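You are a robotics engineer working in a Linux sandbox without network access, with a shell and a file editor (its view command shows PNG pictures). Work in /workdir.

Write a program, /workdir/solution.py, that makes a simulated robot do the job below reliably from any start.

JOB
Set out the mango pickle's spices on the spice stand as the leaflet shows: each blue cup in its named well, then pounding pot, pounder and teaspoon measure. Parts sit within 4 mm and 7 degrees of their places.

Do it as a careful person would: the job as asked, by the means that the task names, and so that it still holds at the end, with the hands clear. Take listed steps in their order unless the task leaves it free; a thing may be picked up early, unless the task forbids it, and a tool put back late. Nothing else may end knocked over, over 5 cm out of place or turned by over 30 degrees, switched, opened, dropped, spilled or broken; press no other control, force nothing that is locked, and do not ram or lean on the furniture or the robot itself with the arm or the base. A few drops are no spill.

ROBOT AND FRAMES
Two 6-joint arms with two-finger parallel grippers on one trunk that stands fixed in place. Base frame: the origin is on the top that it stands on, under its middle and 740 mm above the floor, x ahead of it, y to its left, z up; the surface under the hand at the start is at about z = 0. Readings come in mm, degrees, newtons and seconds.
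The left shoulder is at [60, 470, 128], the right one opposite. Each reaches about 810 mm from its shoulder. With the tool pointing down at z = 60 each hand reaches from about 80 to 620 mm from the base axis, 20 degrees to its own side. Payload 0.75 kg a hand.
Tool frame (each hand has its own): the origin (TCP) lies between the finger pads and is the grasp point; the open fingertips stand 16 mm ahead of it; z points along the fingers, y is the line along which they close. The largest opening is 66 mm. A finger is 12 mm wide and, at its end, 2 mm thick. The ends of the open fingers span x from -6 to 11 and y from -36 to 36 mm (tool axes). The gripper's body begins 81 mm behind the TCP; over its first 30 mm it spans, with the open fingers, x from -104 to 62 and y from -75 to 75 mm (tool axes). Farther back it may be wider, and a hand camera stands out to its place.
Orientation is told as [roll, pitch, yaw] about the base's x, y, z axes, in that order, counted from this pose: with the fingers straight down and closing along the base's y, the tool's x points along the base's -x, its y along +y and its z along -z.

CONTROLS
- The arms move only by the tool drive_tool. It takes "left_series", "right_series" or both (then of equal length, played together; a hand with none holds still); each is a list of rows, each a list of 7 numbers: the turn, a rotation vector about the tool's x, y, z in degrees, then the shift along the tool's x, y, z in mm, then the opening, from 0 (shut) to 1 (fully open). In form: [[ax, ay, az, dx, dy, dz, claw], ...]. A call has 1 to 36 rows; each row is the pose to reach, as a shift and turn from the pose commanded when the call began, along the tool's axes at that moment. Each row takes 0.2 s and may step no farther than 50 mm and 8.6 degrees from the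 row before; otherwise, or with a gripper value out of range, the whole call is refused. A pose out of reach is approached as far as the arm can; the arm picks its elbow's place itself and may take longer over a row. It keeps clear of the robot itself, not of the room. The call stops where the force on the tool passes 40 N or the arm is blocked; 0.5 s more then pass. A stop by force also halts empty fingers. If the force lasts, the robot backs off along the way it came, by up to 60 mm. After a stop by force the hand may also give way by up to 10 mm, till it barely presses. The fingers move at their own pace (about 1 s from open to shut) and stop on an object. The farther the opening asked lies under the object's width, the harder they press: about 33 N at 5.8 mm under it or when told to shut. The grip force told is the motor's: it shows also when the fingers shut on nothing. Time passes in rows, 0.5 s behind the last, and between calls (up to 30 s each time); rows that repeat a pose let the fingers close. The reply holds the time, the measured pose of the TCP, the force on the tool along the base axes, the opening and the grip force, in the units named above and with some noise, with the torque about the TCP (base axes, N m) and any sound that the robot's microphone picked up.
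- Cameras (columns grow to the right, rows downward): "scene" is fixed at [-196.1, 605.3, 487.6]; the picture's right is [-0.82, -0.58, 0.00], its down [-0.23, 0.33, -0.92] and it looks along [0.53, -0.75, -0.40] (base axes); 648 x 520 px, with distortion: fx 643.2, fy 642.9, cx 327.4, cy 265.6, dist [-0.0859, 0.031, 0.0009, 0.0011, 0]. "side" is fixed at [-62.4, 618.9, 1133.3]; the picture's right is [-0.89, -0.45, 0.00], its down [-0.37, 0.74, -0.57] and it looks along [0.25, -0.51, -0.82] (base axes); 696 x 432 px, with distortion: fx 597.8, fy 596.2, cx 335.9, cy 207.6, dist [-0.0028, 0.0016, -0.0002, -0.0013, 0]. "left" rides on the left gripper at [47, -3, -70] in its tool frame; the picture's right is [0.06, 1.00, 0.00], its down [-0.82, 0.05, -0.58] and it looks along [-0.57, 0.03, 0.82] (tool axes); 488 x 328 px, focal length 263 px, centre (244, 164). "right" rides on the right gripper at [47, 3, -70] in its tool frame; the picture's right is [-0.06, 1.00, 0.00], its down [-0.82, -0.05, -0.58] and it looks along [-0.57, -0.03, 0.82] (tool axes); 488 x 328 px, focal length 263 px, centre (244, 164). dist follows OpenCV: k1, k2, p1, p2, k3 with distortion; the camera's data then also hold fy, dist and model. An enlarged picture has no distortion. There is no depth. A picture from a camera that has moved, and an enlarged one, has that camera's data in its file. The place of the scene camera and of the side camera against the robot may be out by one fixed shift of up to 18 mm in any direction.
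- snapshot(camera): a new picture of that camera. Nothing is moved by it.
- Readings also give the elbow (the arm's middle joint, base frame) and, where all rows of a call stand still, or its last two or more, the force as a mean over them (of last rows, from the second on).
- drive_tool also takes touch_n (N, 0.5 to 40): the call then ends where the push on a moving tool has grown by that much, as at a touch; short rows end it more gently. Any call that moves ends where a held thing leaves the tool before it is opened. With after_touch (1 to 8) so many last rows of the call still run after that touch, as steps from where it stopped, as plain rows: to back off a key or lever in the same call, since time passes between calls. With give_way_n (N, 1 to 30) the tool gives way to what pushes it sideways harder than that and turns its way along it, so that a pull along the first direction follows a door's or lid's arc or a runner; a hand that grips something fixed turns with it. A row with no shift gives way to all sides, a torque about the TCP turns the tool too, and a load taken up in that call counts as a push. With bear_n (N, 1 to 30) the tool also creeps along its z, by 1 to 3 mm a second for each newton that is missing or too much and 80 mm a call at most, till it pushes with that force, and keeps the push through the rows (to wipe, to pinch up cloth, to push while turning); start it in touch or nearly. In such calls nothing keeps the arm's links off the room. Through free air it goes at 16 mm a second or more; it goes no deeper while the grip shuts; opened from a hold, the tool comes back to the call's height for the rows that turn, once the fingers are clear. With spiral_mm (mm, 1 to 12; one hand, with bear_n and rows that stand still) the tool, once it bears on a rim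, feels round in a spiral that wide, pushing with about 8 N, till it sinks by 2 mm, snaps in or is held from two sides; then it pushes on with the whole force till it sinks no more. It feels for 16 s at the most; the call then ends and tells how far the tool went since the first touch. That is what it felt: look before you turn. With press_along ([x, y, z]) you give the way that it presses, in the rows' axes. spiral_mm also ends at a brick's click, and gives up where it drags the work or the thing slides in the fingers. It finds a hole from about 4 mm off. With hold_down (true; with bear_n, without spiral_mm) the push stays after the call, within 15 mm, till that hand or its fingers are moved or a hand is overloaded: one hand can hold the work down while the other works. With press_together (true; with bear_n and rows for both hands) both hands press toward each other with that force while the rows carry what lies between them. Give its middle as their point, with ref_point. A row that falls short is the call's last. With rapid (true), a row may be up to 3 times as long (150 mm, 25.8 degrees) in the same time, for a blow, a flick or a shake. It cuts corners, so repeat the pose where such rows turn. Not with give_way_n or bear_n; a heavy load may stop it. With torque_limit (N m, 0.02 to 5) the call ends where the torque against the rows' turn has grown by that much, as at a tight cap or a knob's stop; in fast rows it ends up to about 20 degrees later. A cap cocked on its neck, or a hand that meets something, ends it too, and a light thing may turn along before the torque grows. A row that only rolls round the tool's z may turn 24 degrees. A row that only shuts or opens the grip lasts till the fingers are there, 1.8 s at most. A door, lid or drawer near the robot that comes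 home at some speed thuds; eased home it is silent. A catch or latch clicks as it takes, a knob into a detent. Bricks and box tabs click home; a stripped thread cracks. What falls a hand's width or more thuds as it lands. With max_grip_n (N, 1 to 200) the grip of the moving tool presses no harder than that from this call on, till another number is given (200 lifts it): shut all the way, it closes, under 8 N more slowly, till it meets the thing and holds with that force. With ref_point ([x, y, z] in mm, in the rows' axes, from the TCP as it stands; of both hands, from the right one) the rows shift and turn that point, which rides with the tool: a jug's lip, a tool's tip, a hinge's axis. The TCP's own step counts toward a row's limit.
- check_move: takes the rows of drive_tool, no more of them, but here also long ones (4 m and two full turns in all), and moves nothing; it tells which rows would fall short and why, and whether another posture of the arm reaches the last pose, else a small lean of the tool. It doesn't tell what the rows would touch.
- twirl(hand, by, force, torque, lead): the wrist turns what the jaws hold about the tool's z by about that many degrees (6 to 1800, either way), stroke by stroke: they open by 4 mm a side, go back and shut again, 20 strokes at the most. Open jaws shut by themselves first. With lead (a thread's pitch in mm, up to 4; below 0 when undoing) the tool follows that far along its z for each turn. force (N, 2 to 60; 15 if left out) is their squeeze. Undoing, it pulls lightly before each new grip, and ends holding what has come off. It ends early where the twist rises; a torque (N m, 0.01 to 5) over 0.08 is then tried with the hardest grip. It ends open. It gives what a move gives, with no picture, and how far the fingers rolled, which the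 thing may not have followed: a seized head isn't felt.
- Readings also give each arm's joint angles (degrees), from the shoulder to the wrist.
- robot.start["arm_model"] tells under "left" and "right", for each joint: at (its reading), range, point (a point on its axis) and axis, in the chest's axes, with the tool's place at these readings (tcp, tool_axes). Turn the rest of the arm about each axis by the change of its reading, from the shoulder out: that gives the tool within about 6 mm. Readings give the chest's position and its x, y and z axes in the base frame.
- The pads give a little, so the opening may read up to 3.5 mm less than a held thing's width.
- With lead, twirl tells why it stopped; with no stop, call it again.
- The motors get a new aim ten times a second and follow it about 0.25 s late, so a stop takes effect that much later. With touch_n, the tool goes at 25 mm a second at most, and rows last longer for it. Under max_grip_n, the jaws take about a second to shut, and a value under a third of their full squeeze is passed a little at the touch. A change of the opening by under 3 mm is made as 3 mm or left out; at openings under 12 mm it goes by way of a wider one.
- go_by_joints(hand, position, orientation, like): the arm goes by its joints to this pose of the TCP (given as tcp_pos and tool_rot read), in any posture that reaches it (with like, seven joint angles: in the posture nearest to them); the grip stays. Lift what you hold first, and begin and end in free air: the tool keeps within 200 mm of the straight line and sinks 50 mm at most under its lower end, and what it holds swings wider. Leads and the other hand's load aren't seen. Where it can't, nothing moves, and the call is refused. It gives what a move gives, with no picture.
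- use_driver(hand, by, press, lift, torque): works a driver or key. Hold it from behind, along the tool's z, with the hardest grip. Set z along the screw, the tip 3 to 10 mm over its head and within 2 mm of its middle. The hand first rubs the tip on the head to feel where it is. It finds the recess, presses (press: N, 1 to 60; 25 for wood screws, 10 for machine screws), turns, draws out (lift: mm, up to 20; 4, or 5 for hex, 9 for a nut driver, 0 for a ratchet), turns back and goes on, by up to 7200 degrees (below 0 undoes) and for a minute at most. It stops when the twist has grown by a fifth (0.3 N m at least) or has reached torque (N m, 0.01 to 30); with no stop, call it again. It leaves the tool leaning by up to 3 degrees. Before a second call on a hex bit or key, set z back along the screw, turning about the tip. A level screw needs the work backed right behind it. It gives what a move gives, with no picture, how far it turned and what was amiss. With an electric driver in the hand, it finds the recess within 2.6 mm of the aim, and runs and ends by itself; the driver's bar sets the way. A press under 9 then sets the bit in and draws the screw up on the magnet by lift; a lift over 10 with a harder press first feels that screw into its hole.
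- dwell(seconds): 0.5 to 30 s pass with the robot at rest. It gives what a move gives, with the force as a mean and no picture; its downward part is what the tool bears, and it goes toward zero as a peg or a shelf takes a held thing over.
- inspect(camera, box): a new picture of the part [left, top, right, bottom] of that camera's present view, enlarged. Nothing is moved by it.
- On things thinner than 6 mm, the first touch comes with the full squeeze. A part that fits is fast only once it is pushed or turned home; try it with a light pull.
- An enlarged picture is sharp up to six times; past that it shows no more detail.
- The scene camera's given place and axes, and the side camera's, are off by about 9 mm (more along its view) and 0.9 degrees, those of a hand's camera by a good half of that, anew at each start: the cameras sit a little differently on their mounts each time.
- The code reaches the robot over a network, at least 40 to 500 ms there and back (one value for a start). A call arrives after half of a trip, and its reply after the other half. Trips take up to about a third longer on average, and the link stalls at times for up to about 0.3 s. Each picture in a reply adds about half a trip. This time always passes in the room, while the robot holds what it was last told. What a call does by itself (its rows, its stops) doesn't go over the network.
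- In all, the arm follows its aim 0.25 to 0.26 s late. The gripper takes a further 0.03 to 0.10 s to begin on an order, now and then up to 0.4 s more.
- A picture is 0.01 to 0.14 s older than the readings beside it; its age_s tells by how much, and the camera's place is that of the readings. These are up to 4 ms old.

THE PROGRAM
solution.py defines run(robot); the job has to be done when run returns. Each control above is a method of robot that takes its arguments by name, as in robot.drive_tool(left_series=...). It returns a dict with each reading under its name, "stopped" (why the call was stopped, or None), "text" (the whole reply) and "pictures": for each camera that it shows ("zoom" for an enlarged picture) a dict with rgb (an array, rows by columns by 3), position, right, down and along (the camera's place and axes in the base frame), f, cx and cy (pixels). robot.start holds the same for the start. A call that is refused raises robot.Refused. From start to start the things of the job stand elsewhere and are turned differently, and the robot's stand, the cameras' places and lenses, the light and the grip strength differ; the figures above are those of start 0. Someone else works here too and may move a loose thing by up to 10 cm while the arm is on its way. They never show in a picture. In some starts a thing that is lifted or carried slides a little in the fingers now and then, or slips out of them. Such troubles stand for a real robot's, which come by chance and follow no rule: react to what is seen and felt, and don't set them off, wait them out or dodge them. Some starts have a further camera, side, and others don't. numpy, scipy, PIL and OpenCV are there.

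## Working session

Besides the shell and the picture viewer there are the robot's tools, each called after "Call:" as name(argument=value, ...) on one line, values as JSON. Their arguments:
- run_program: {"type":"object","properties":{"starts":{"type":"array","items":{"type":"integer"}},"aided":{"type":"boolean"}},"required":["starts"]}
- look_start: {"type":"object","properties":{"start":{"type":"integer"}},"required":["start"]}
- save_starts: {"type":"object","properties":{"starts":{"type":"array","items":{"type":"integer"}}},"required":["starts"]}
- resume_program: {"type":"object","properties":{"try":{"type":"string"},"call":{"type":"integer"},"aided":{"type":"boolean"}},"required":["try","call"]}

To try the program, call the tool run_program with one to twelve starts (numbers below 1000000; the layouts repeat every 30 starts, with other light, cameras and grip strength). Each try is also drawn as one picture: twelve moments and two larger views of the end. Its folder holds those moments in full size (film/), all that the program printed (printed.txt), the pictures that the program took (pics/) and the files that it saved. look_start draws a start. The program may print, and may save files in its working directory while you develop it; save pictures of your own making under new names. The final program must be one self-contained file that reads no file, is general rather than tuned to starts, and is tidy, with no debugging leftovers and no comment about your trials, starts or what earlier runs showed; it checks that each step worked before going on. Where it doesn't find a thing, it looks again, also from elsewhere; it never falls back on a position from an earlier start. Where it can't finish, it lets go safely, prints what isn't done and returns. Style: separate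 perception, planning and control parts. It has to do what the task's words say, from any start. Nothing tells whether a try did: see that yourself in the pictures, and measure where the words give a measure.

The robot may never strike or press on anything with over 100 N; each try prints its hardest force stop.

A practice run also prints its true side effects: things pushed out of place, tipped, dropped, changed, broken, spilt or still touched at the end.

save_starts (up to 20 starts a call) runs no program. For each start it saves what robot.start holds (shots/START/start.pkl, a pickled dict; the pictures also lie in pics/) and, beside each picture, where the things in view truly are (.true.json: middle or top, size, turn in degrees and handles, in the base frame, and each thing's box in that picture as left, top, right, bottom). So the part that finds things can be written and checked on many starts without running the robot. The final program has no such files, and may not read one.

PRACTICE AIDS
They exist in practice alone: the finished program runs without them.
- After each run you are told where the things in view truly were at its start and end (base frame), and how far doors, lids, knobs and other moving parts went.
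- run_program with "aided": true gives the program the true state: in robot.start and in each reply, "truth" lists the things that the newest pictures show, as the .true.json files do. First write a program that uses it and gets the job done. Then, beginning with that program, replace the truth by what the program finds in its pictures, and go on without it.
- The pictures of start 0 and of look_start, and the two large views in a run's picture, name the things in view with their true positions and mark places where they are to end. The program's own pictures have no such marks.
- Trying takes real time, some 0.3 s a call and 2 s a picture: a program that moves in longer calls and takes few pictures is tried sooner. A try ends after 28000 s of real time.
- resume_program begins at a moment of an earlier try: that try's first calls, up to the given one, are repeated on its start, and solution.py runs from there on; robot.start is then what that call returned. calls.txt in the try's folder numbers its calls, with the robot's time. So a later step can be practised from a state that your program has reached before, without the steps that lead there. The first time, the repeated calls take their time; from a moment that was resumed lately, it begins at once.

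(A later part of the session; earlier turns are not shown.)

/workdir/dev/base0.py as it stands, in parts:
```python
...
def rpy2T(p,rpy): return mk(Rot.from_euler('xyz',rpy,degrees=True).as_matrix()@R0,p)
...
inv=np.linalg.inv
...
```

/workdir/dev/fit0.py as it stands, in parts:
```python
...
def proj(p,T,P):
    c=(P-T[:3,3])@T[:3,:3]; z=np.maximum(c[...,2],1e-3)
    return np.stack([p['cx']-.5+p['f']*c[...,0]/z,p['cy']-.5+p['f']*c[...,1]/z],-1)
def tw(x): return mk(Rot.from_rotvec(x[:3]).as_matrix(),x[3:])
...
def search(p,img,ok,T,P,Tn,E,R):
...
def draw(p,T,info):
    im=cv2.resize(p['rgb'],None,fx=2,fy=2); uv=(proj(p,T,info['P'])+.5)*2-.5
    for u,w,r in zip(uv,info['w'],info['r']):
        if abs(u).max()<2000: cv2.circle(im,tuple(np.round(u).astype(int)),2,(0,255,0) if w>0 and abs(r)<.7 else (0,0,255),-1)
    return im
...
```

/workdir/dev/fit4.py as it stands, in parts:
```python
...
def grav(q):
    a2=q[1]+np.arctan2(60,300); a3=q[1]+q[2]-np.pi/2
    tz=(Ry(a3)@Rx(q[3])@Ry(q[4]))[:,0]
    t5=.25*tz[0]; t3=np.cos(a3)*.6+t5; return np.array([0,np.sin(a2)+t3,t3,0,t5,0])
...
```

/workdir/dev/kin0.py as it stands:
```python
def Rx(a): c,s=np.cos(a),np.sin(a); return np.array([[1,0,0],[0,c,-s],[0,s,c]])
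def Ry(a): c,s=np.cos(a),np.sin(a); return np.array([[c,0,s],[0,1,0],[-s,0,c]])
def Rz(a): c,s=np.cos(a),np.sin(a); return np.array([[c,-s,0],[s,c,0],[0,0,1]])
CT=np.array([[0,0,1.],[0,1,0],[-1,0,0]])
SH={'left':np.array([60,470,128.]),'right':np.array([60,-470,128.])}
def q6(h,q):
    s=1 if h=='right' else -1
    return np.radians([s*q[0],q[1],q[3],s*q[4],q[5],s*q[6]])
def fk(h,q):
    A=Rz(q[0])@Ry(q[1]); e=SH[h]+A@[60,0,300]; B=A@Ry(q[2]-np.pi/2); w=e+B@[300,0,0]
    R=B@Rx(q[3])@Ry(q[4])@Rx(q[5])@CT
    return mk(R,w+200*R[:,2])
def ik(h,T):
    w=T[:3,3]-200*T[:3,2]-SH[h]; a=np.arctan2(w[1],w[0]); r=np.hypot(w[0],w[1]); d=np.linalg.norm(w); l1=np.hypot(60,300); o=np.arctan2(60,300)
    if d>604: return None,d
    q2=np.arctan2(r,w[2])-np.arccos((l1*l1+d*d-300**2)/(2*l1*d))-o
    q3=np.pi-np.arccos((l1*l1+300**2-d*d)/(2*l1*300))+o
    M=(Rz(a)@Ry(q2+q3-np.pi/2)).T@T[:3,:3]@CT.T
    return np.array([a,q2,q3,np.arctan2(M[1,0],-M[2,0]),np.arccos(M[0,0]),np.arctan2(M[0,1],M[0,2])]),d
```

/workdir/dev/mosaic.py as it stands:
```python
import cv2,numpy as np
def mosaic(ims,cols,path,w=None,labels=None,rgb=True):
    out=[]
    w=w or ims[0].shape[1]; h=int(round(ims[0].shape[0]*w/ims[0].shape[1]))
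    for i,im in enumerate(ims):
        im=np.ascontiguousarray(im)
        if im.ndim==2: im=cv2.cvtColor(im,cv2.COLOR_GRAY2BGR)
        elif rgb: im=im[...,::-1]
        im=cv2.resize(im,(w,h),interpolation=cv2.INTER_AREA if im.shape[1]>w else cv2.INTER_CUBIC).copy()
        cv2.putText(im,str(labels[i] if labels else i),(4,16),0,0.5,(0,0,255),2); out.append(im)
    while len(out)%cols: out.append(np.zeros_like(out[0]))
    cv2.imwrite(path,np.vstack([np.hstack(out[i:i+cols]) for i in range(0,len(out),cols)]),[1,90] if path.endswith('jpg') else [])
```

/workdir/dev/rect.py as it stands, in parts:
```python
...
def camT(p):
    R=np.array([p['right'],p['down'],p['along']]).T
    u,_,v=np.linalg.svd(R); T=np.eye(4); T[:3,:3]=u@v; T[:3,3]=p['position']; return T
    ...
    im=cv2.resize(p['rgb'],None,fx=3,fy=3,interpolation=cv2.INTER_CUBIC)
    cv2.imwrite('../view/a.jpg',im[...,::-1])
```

View /workdir/view/a.jpg

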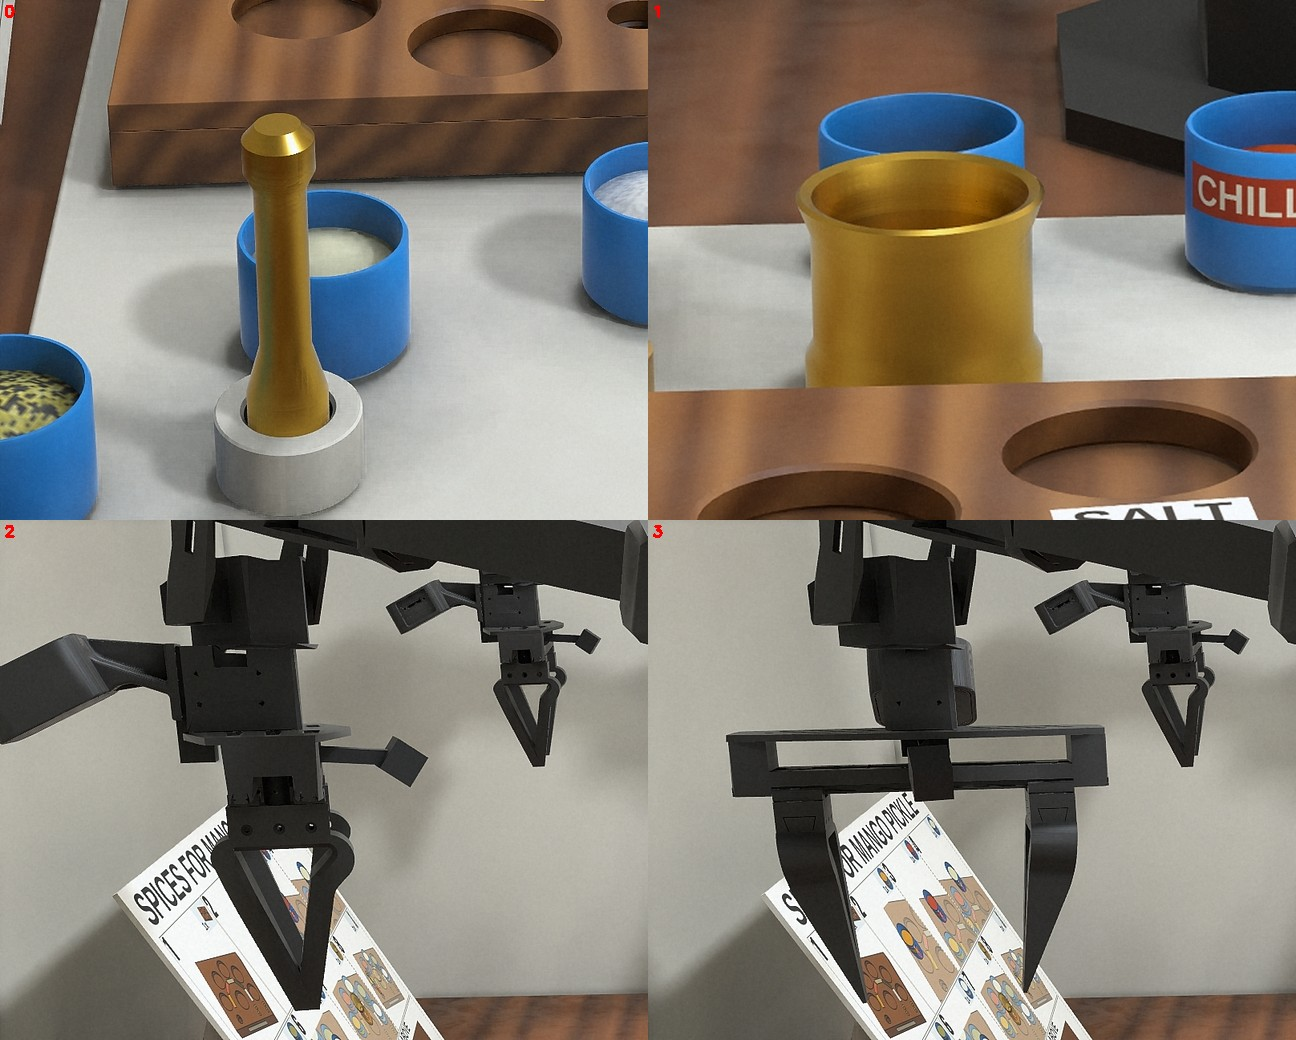

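View /workdir/view/b.jpg

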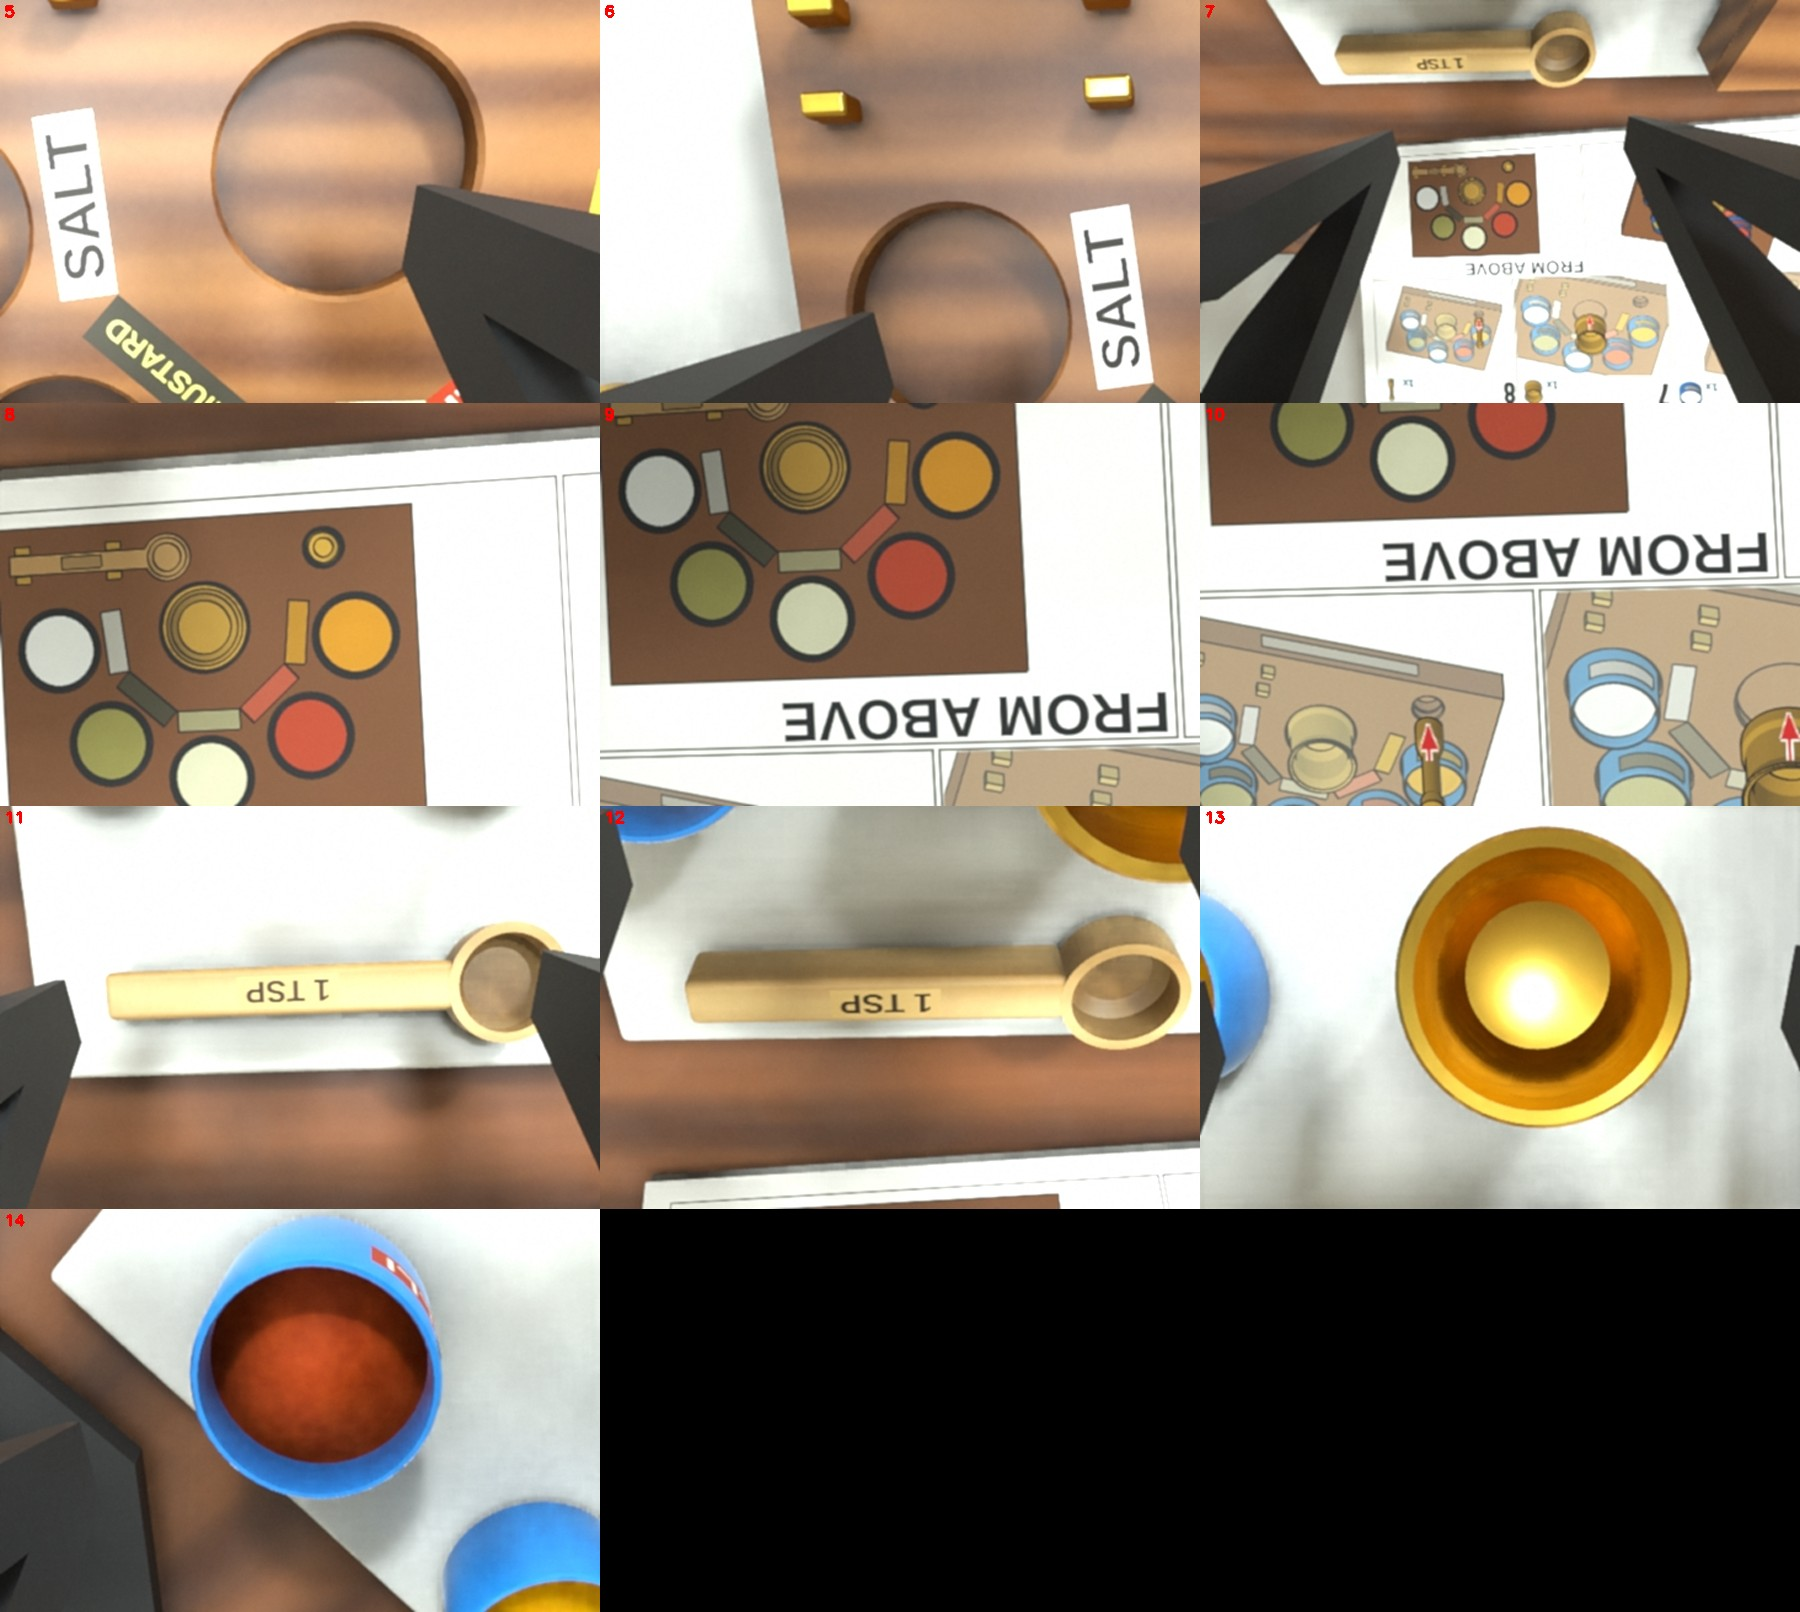

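```bash
cd /workdir/dev; python3 - <<'E'
import pickle,cv2,numpy as np
from rect import *
L=pickle.load(open('../runs/006_start23/log.pkl','rb'))['log']
p8,p9,p7=L[8]['pic'],L[9]['pic'],L[7]['pic']
# stitch 8 and 9 in the camera's plane, rectify on the drawn stand's edges
f=855.; big=np.zeros((700,700,3),np.uint8)
for p in (p9,p8):
    M=np.array([[f/p['f'],0,330-p['cx']*f/p['f']],[0,f/p['f'],300-p['cy']*f/p['f']]]); w=cv2.warpAffine(p['rgb'],M,(700,700),flags=cv2.INTER_CUBIC); m=cv2.warpAffine(np.ones(p['rgb'].shape[:2],np.uint8),M,(700,700)); m=cv2.erode(m,np.ones((5,5)))>0; big[m]=w[m]
g=big.astype(int); m=((g[...,0]-g[...,2]>20)|(g.max(2)<120)&(g.max(2)>5)).astype(np.uint8)
m=cv2.morphologyEx(m,cv2.MORPH_OPEN,np.ones((7,7)))
cs,_=cv2.findContours(m,cv2.RETR_EXTERNAL,cv2.CHAIN_APPROX_NONE); c=max(cs,key=cv2.contourArea)[:,0].astype(float)
x0,y0=c.min(0);x1,y1=c.max(0); print(x0,y0,x1,y1)
def line(sel): v=cv2.fitLine(c[sel].astype(np.float32),cv2.DIST_HUBER,0,.01,.01).ravel(); return np.cross([v[2],v[3],1],[v[2]+v[0],v[3]+v[1],1])
midx=(c[:,0]>x0+40)&(c[:,0]<x1-40); midy=(c[:,1]>y0+40)&(c[:,1]<y1-40)
t,b,r=line(midx&(c[:,1]<y0+40)),line(midx&(c[:,1]>y1-40)),line(midy&(c[:,0]>x1-40)); l=line((c[:,1]>y0+150)&(c[:,1]<y1-20)&(c[:,0]<x0+40))
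X=lambda a,b:(lambda v:v[:2]/v[2])(np.cross(a,b))
src=np.array([X(t,l),X(t,r),X(b,r),X(b,l)],np.float32)+np.array([[-.5,-.5],[.5,-.5],[.5,.5],[-.5,.5]],np.float32); print(src)
S=5; dst=np.array([(0,0),(268,0),(268,204),(0,204)],np.float32)*S+20
im=cv2.warpPerspective(big,cv2.getPerspectiveTransform(src,dst),(268*S+40,204*S+40),flags=cv2.INTER_CUBIC)
for y in range(-130,131,10): cv2.line(im,((y+134)*S+20,0),((y+134)*S+20,250),(0,255,255),1); cv2.putText(im,str(y),((y+134)*S+8,14),0,.4,(255,0,0),1)
for x in range(-100,-50,10): cv2.line(im,(0,(x+102)*S+20),(1400,(x+102)*S+20),(0,255,255),1); cv2.putText(im,str(x),(900,(x+102)*S+18),0,.4,(255,255,0),1)
cv2.imwrite('../view/a.jpg',im[...,::-1])
gr=im.max(2); n,lab,st,ce=cv2.connectedComponentsWithStats((gr>125).astype(np.uint8))
for s,q in zip(st,ce):
    if 8000<s[4]<60000: print(((q[1]-20)/S-102).round(2),((q[0]-20)/S-134).round(2),s[2:4]/S)
E
```

```text
91.0 173.0 436.0 449.0
[[ 85.00569 193.97197]
 [423.48495 172.05579]
 [437.04477 438.93094]
 [ 97.97878 449.6555 ]]
-25.85 -58.53 [15.6 40. ]
-22.25 95.32 [45.8 45.8]
-22.06 -95.41 [45.2 45.6]
39.19 64.05 [45.8 45.6]
39.47 -64.24 [44.4 44.4]
27.1 0.12 [39.6 12.8]
63.83 -0.18 [46. 46.]
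```

View /workdir/view/a.jpg

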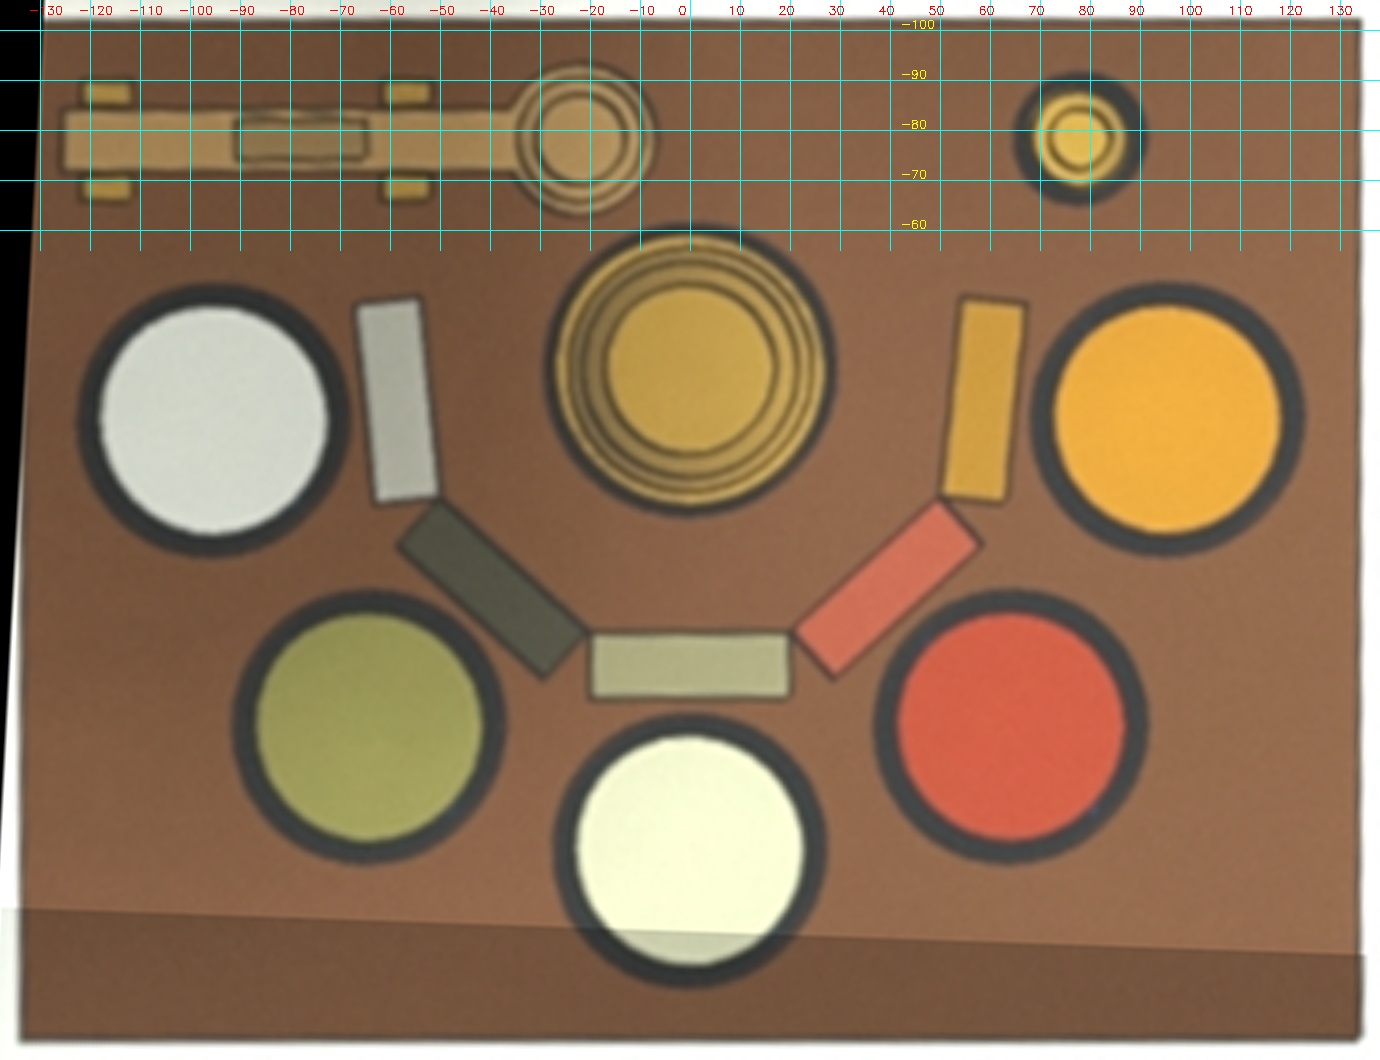

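```bash
cd /workdir/dev; cat > fr1.py <<'E'
from fit4 import *
for s in (0,2,4,8):
  L=pickle.load(open(f'../runs/005_start{s}/log.pkl','rb'))['log']
  for h in ('right','left'):
    S=[l for l in L if l['cam']==h and l['tag']=='stand']
    Q=np.array([q6(h,l['read'][h+'_joint angles']) for l in S]); C=np.array([ik(h,l['cmd'][h])[0] for l in S])
    e=np.degrees(C-Q)[1:]; d=np.degrees(np.diff(C,axis=0)); g=np.array([grav(q) for q in Q])[1:]
    row=[]
    for j in range(6):
        m=(abs(d[:,j])>3)&(abs(e[:,j])<5)
        A=np.c_[np.ones(len(e)),np.sign(d[:,j]),g[:,j]][m]; x=np.linalg.lstsq(A,e[m,j],rcond=None)[0]
        row.append(f'{x.round(2)} {np.median(abs(A@x-e[m,j])):.2f}')
    print(s,h[0],' | '.join(row))
E
python3 fr1.py
cat > fing.py <<'E'
from fit0 import *
from scipy.optimize import least_squares
np.set_printoptions(linewidth=200,suppress=True,precision=2)
# finger outline per side: A tip near corner (outer), B tip far corner (inner), up-directions
def lines(x,w):
    out=[]
    for k,s in enumerate((-1,1)):
        a=x[14*k:14*k+14]; y=lambda v:s*(w/2+v)
        A=np.array([a[0],y(a[1]),a[2]]); A2=np.array([a[3],y(a[4]),-14]); B=np.array([a[5],y(a[6]),a[7]]); B2=np.array([a[8],y(a[9]),-24]); C=np.array([a[10],y(a[11]),a[12]])
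        out+=[(A,A2,s,.06),(B,B2,-s,.06),(C,B,-s,.2)]
    return out
def pts(x,w):
    P=[];Tn=[]
    for a,b,s,m in lines(x,w):
        n=14 if m<.1 else 7; t=np.linspace(m,1-m,n); P.append(a+t[:,None]*(b-a)); Tn.append(np.tile(-s*(b-a)/np.linalg.norm(b-a),(n,1)))
    return np.vstack(P),np.vstack(Tn)
x=np.array([7,3,16,16,11,-5,0,16,-18,0,7,0,16,0.]*2); x0=x.copy()
V=[];cams={}
def add(key,p,r,h):
    Tr=rpy2T(r[h+'_tcp_pos'],r[h+'_tool_rot']); C=inv(Tr)@camT(p); cams.setdefault(key,dict(C0=C,C=C.copy())); V.append(dict(key=key,p=p,w=r[h+'_gripper_width']))
for s in range(30):
    st=pickle.load(open(f'../shots/{s}/start.pkl','rb'))
    for h in('left','right'): add((s,h),st['pictures'][h],st,h)
for s in (0,2,4,8):
    for l in pickle.load(open(f'../runs/005_start{s}/log.pkl','rb'))['log']:
        if l['tag']=='finger' and l['read'][l['cam']+'_gripper_width']>30: add((s,l['cam']),l['pic'],l['read'],l['cam'])
for h in('left','right'):
    A=np.array([c['C0'] for k,c in cams.items() if k[1]==h]); print(h,A[:,:3,3].mean(0),A[:,:3,3].std(0),Rot.from_matrix(A[:,:3,:3]).mean().as_matrix().T.round(4).tolist())
def meas(v,R):
    P,Tn=pts(x,v['w']); img=cv2.GaussianBlur(v['p']['rgb'].astype(np.float32),(0,0),.6); ok=np.ones(img.shape[:2],bool)
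    v['f'],v['n'],v['wt']=search(v['p'],img,ok,cams[v['key']]['C'],P,Tn,np.ones_like(P),R)
def res(v,x,C): return ((proj(v['p'],C,pts(x,v['w'])[0])-v['f'])*v['n']).sum(1)
def lg(T): return np.r_[Rot.from_matrix(T[:3,:3]).as_rotvec(),T[:3,3]]
if __name__=='__main__':
  PW=np.diag(1/np.array([.009]*3+[3]*3)**2)
  for R in (30,30,20,20,12,12,8,5,3,3,3):
    for v in V: meas(v,R)
    for it in range(2):
        A=np.eye(28)/3**2; b=(x-x0)/3**2; keep={}
        for key,c in cams.items():
            H=PW.copy(); g=PW@lg(inv(c['C0'])@c['C']); B=np.zeros((6,28))
            for v in V:
                if v['key']!=key: continue
                r=res(v,x,c['C']); W=v['wt']/(1+(r/(.15*R))**2)/(.15*R)**2
                J=np.stack([(res(v,x,c['C']@tw(e*1e-5))-r)/1e-5 for e in np.eye(6)],1); K=np.stack([(res(v,x+e*1e-4,c['C'])-r)/1e-4 for e in np.eye(28)],1)
                H+=J.T@(W[:,None]*J); g+=J.T@(W*r); B+=J.T@(W[:,None]*K); A+=K.T@(W[:,None]*K); b+=K.T@(W*r)
            A-=B.T@np.linalg.solve(H,B); b-=B.T@np.linalg.solve(H,g); keep[key]=(H,g,B)
        dx=-np.linalg.solve(A,b); x=x+dx
        for key,(H,g,B) in keep.items(): cams[key]['C']=cams[key]['C']@tw(-np.linalg.solve(H,g+B@dx))
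    rr=np.array([np.median(abs(res(v,x,cams[v['key']]['C']))[v['wt']>0]) for v in V])
  print(np.sort(rr)[::8]); print(x.reshape(2,14))
  D={k:lg(inv(c['C0'])@c['C']) for k,c in cams.items()}; A=np.array(list(D.values())); print('mean',np.degrees(A.mean(0)[:3]),A.mean(0)[3:],'sd',np.degrees(A.std(0)[:3]),A.std(0)[3:])
  for s in(0,2,4,8):
    for h in('right','left'): print(s,h,np.degrees(D[s,h][:3]),D[s,h][3:])
  pickle.dump(x,open('finger.pkl','wb'))
  mosaic([draw(v['p'],cams[v['key']]['C'],dict(P=pts(x,v['w'])[0],w=v['wt'],r=res(v,x,cams[v['key']]['C']))) for v in V[::16]],3,'../view/a.jpg',600)
E
time python3 fing.py
```

```text
0 r [-0.07  0.15  0.  ] 0.11 | [-0.05  0.58 -0.93] 0.10 | [-0.13  0.51 -0.66] 0.14 | [0.07 0.09 0.  ] 0.13 | [-0.02  0.06 -0.74] 0.12 | [0.   0.33 0.  ] 0.16
0 l [-0.    0.14  0.  ] 0.08 | [-0.2  0.6 -0.8] 0.11 | [-0.28  0.38 -0.37] 0.22 | [-0.04  0.12  0.  ] 0.12 | [0.02 0.04 2.22] 0.21 | [-0.05  0.36  0.  ] 0.16
2 r [-1.23  0.56  0.  ] 0.87 | [-0.8   0.58 -2.02] 1.14 | [ 2.58  0.22 -4.74] 0.29 | [0.17 0.21 0.  ] 0.21 | [-0.13  0.08  2.72] 0.20 | [0.28 0.44 0.  ] 0.40
2 l [0.   0.22 0.  ] 0.12 | [ 0.06  0.6  -0.98] 0.19 | [ 2.26  0.47 -4.74] 0.27 | [0.02 0.11 0.  ] 0.09 | [-0.02  0.1  -1.91] 0.21 | [-0.12  0.38  0.  ] 0.20
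4 r [-0.04  0.35  0.  ] 0.11 | [ 0.12  0.61 -1.19] 0.15 | [-0.61  0.57  0.11] 0.18 | [0.1  0.17 0.  ] 0.14 | [0.08 0.05 1.49] 0.12 | [0.01 0.42 0.  ] 0.14
4 l [0.03 0.38 0.  ] 0.16 | [-0.17  0.57 -0.86] 0.16 | [ 0.43  0.55 -1.56] 0.11 | [0.   0.13 0.  ] 0.08 | [0.04 0.12 1.35] 0.11 | [0.01 0.34 0.  ] 0.14
8 r [-0.02  0.24  0.  ] 0.06 | [-0.15  0.48 -0.79] 0.10 | [-0.78  0.47  0.44] 0.11 | [0.05 0.16 0.  ] 0.09 | [ 0.02  0.06 -1.82] 0.11 | [-0.    0.37  0.  ] 0.11
8 l [0.04 0.29 0.  ] 0.08 | [-0.31  0.49 -0.68] 0.10 | [-0.56  0.48  0.29] 0.10 | [-0.09  0.17  0.  ] 0.12 | [-0.03  0.06 -2.13] 0.08 | [-0.    0.33  0.  ] 0.10
left [ 47.27  -2.87 -70.34] [0.89 0.86 0.17] [[0.0598, 0.9982, -0.0003], [-0.8168, 0.0488, -0.5748], [-0.5738, 0.0346, 0.8183]]
right [ 47.29   2.81 -70.13] [0.65 0.52 0.45] [[-0.0597, 0.9982, -0.0001], [-0.8167, -0.0489, -0.5749], [-0.5739, -0.0343, 0.8182]]
[0.04 0.04 0.04 0.05 0.05 0.05 0.06 0.06 0.06 0.07 0.08 0.11]
[[  8.05   2.17  15.85  14.2   14.72  -1.73  -0.41  15.84 -16.29   3.7    7.02  -0.24  16.16   0.  ]
 [  8.15   2.17  16.06  14.32  14.86  -1.77   0.1   15.98 -16.2    4.13   7.     0.22  16.22   0.  ]]
mean [-0.01  0.   -0.04] [-0.03  0.1   0.04] sd [0.34 0.34 0.29] [3.9  2.77 5.87]
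0 right [-0.41  0.17  0.53] [1.93 3.39 4.27]
0 left [0.23 0.55 0.11] [ 5.91  1.16 -3.37]
2 right [-0.33 -0.22  0.58] [-0.34  1.85  6.43]
2 left [-0.1   0.58 -0.17] [-0.67 -0.45  0.52]
4 right [ 0.03 -0.31  0.  ] [-3.61  1.49  3.72]
4 left [ 0.52  0.2  -0.06] [ 1.12 -0.63 -4.86]
8 right [-0.67 -0.45 -0.38] [ 4.15 -3.22 -3.  ]
8 left [-0.25 -0.   -0.16] [ -4.24   3.93 -13.38]
real	0m11.834s
user	0m11.747s
sys	0m0.201s
```

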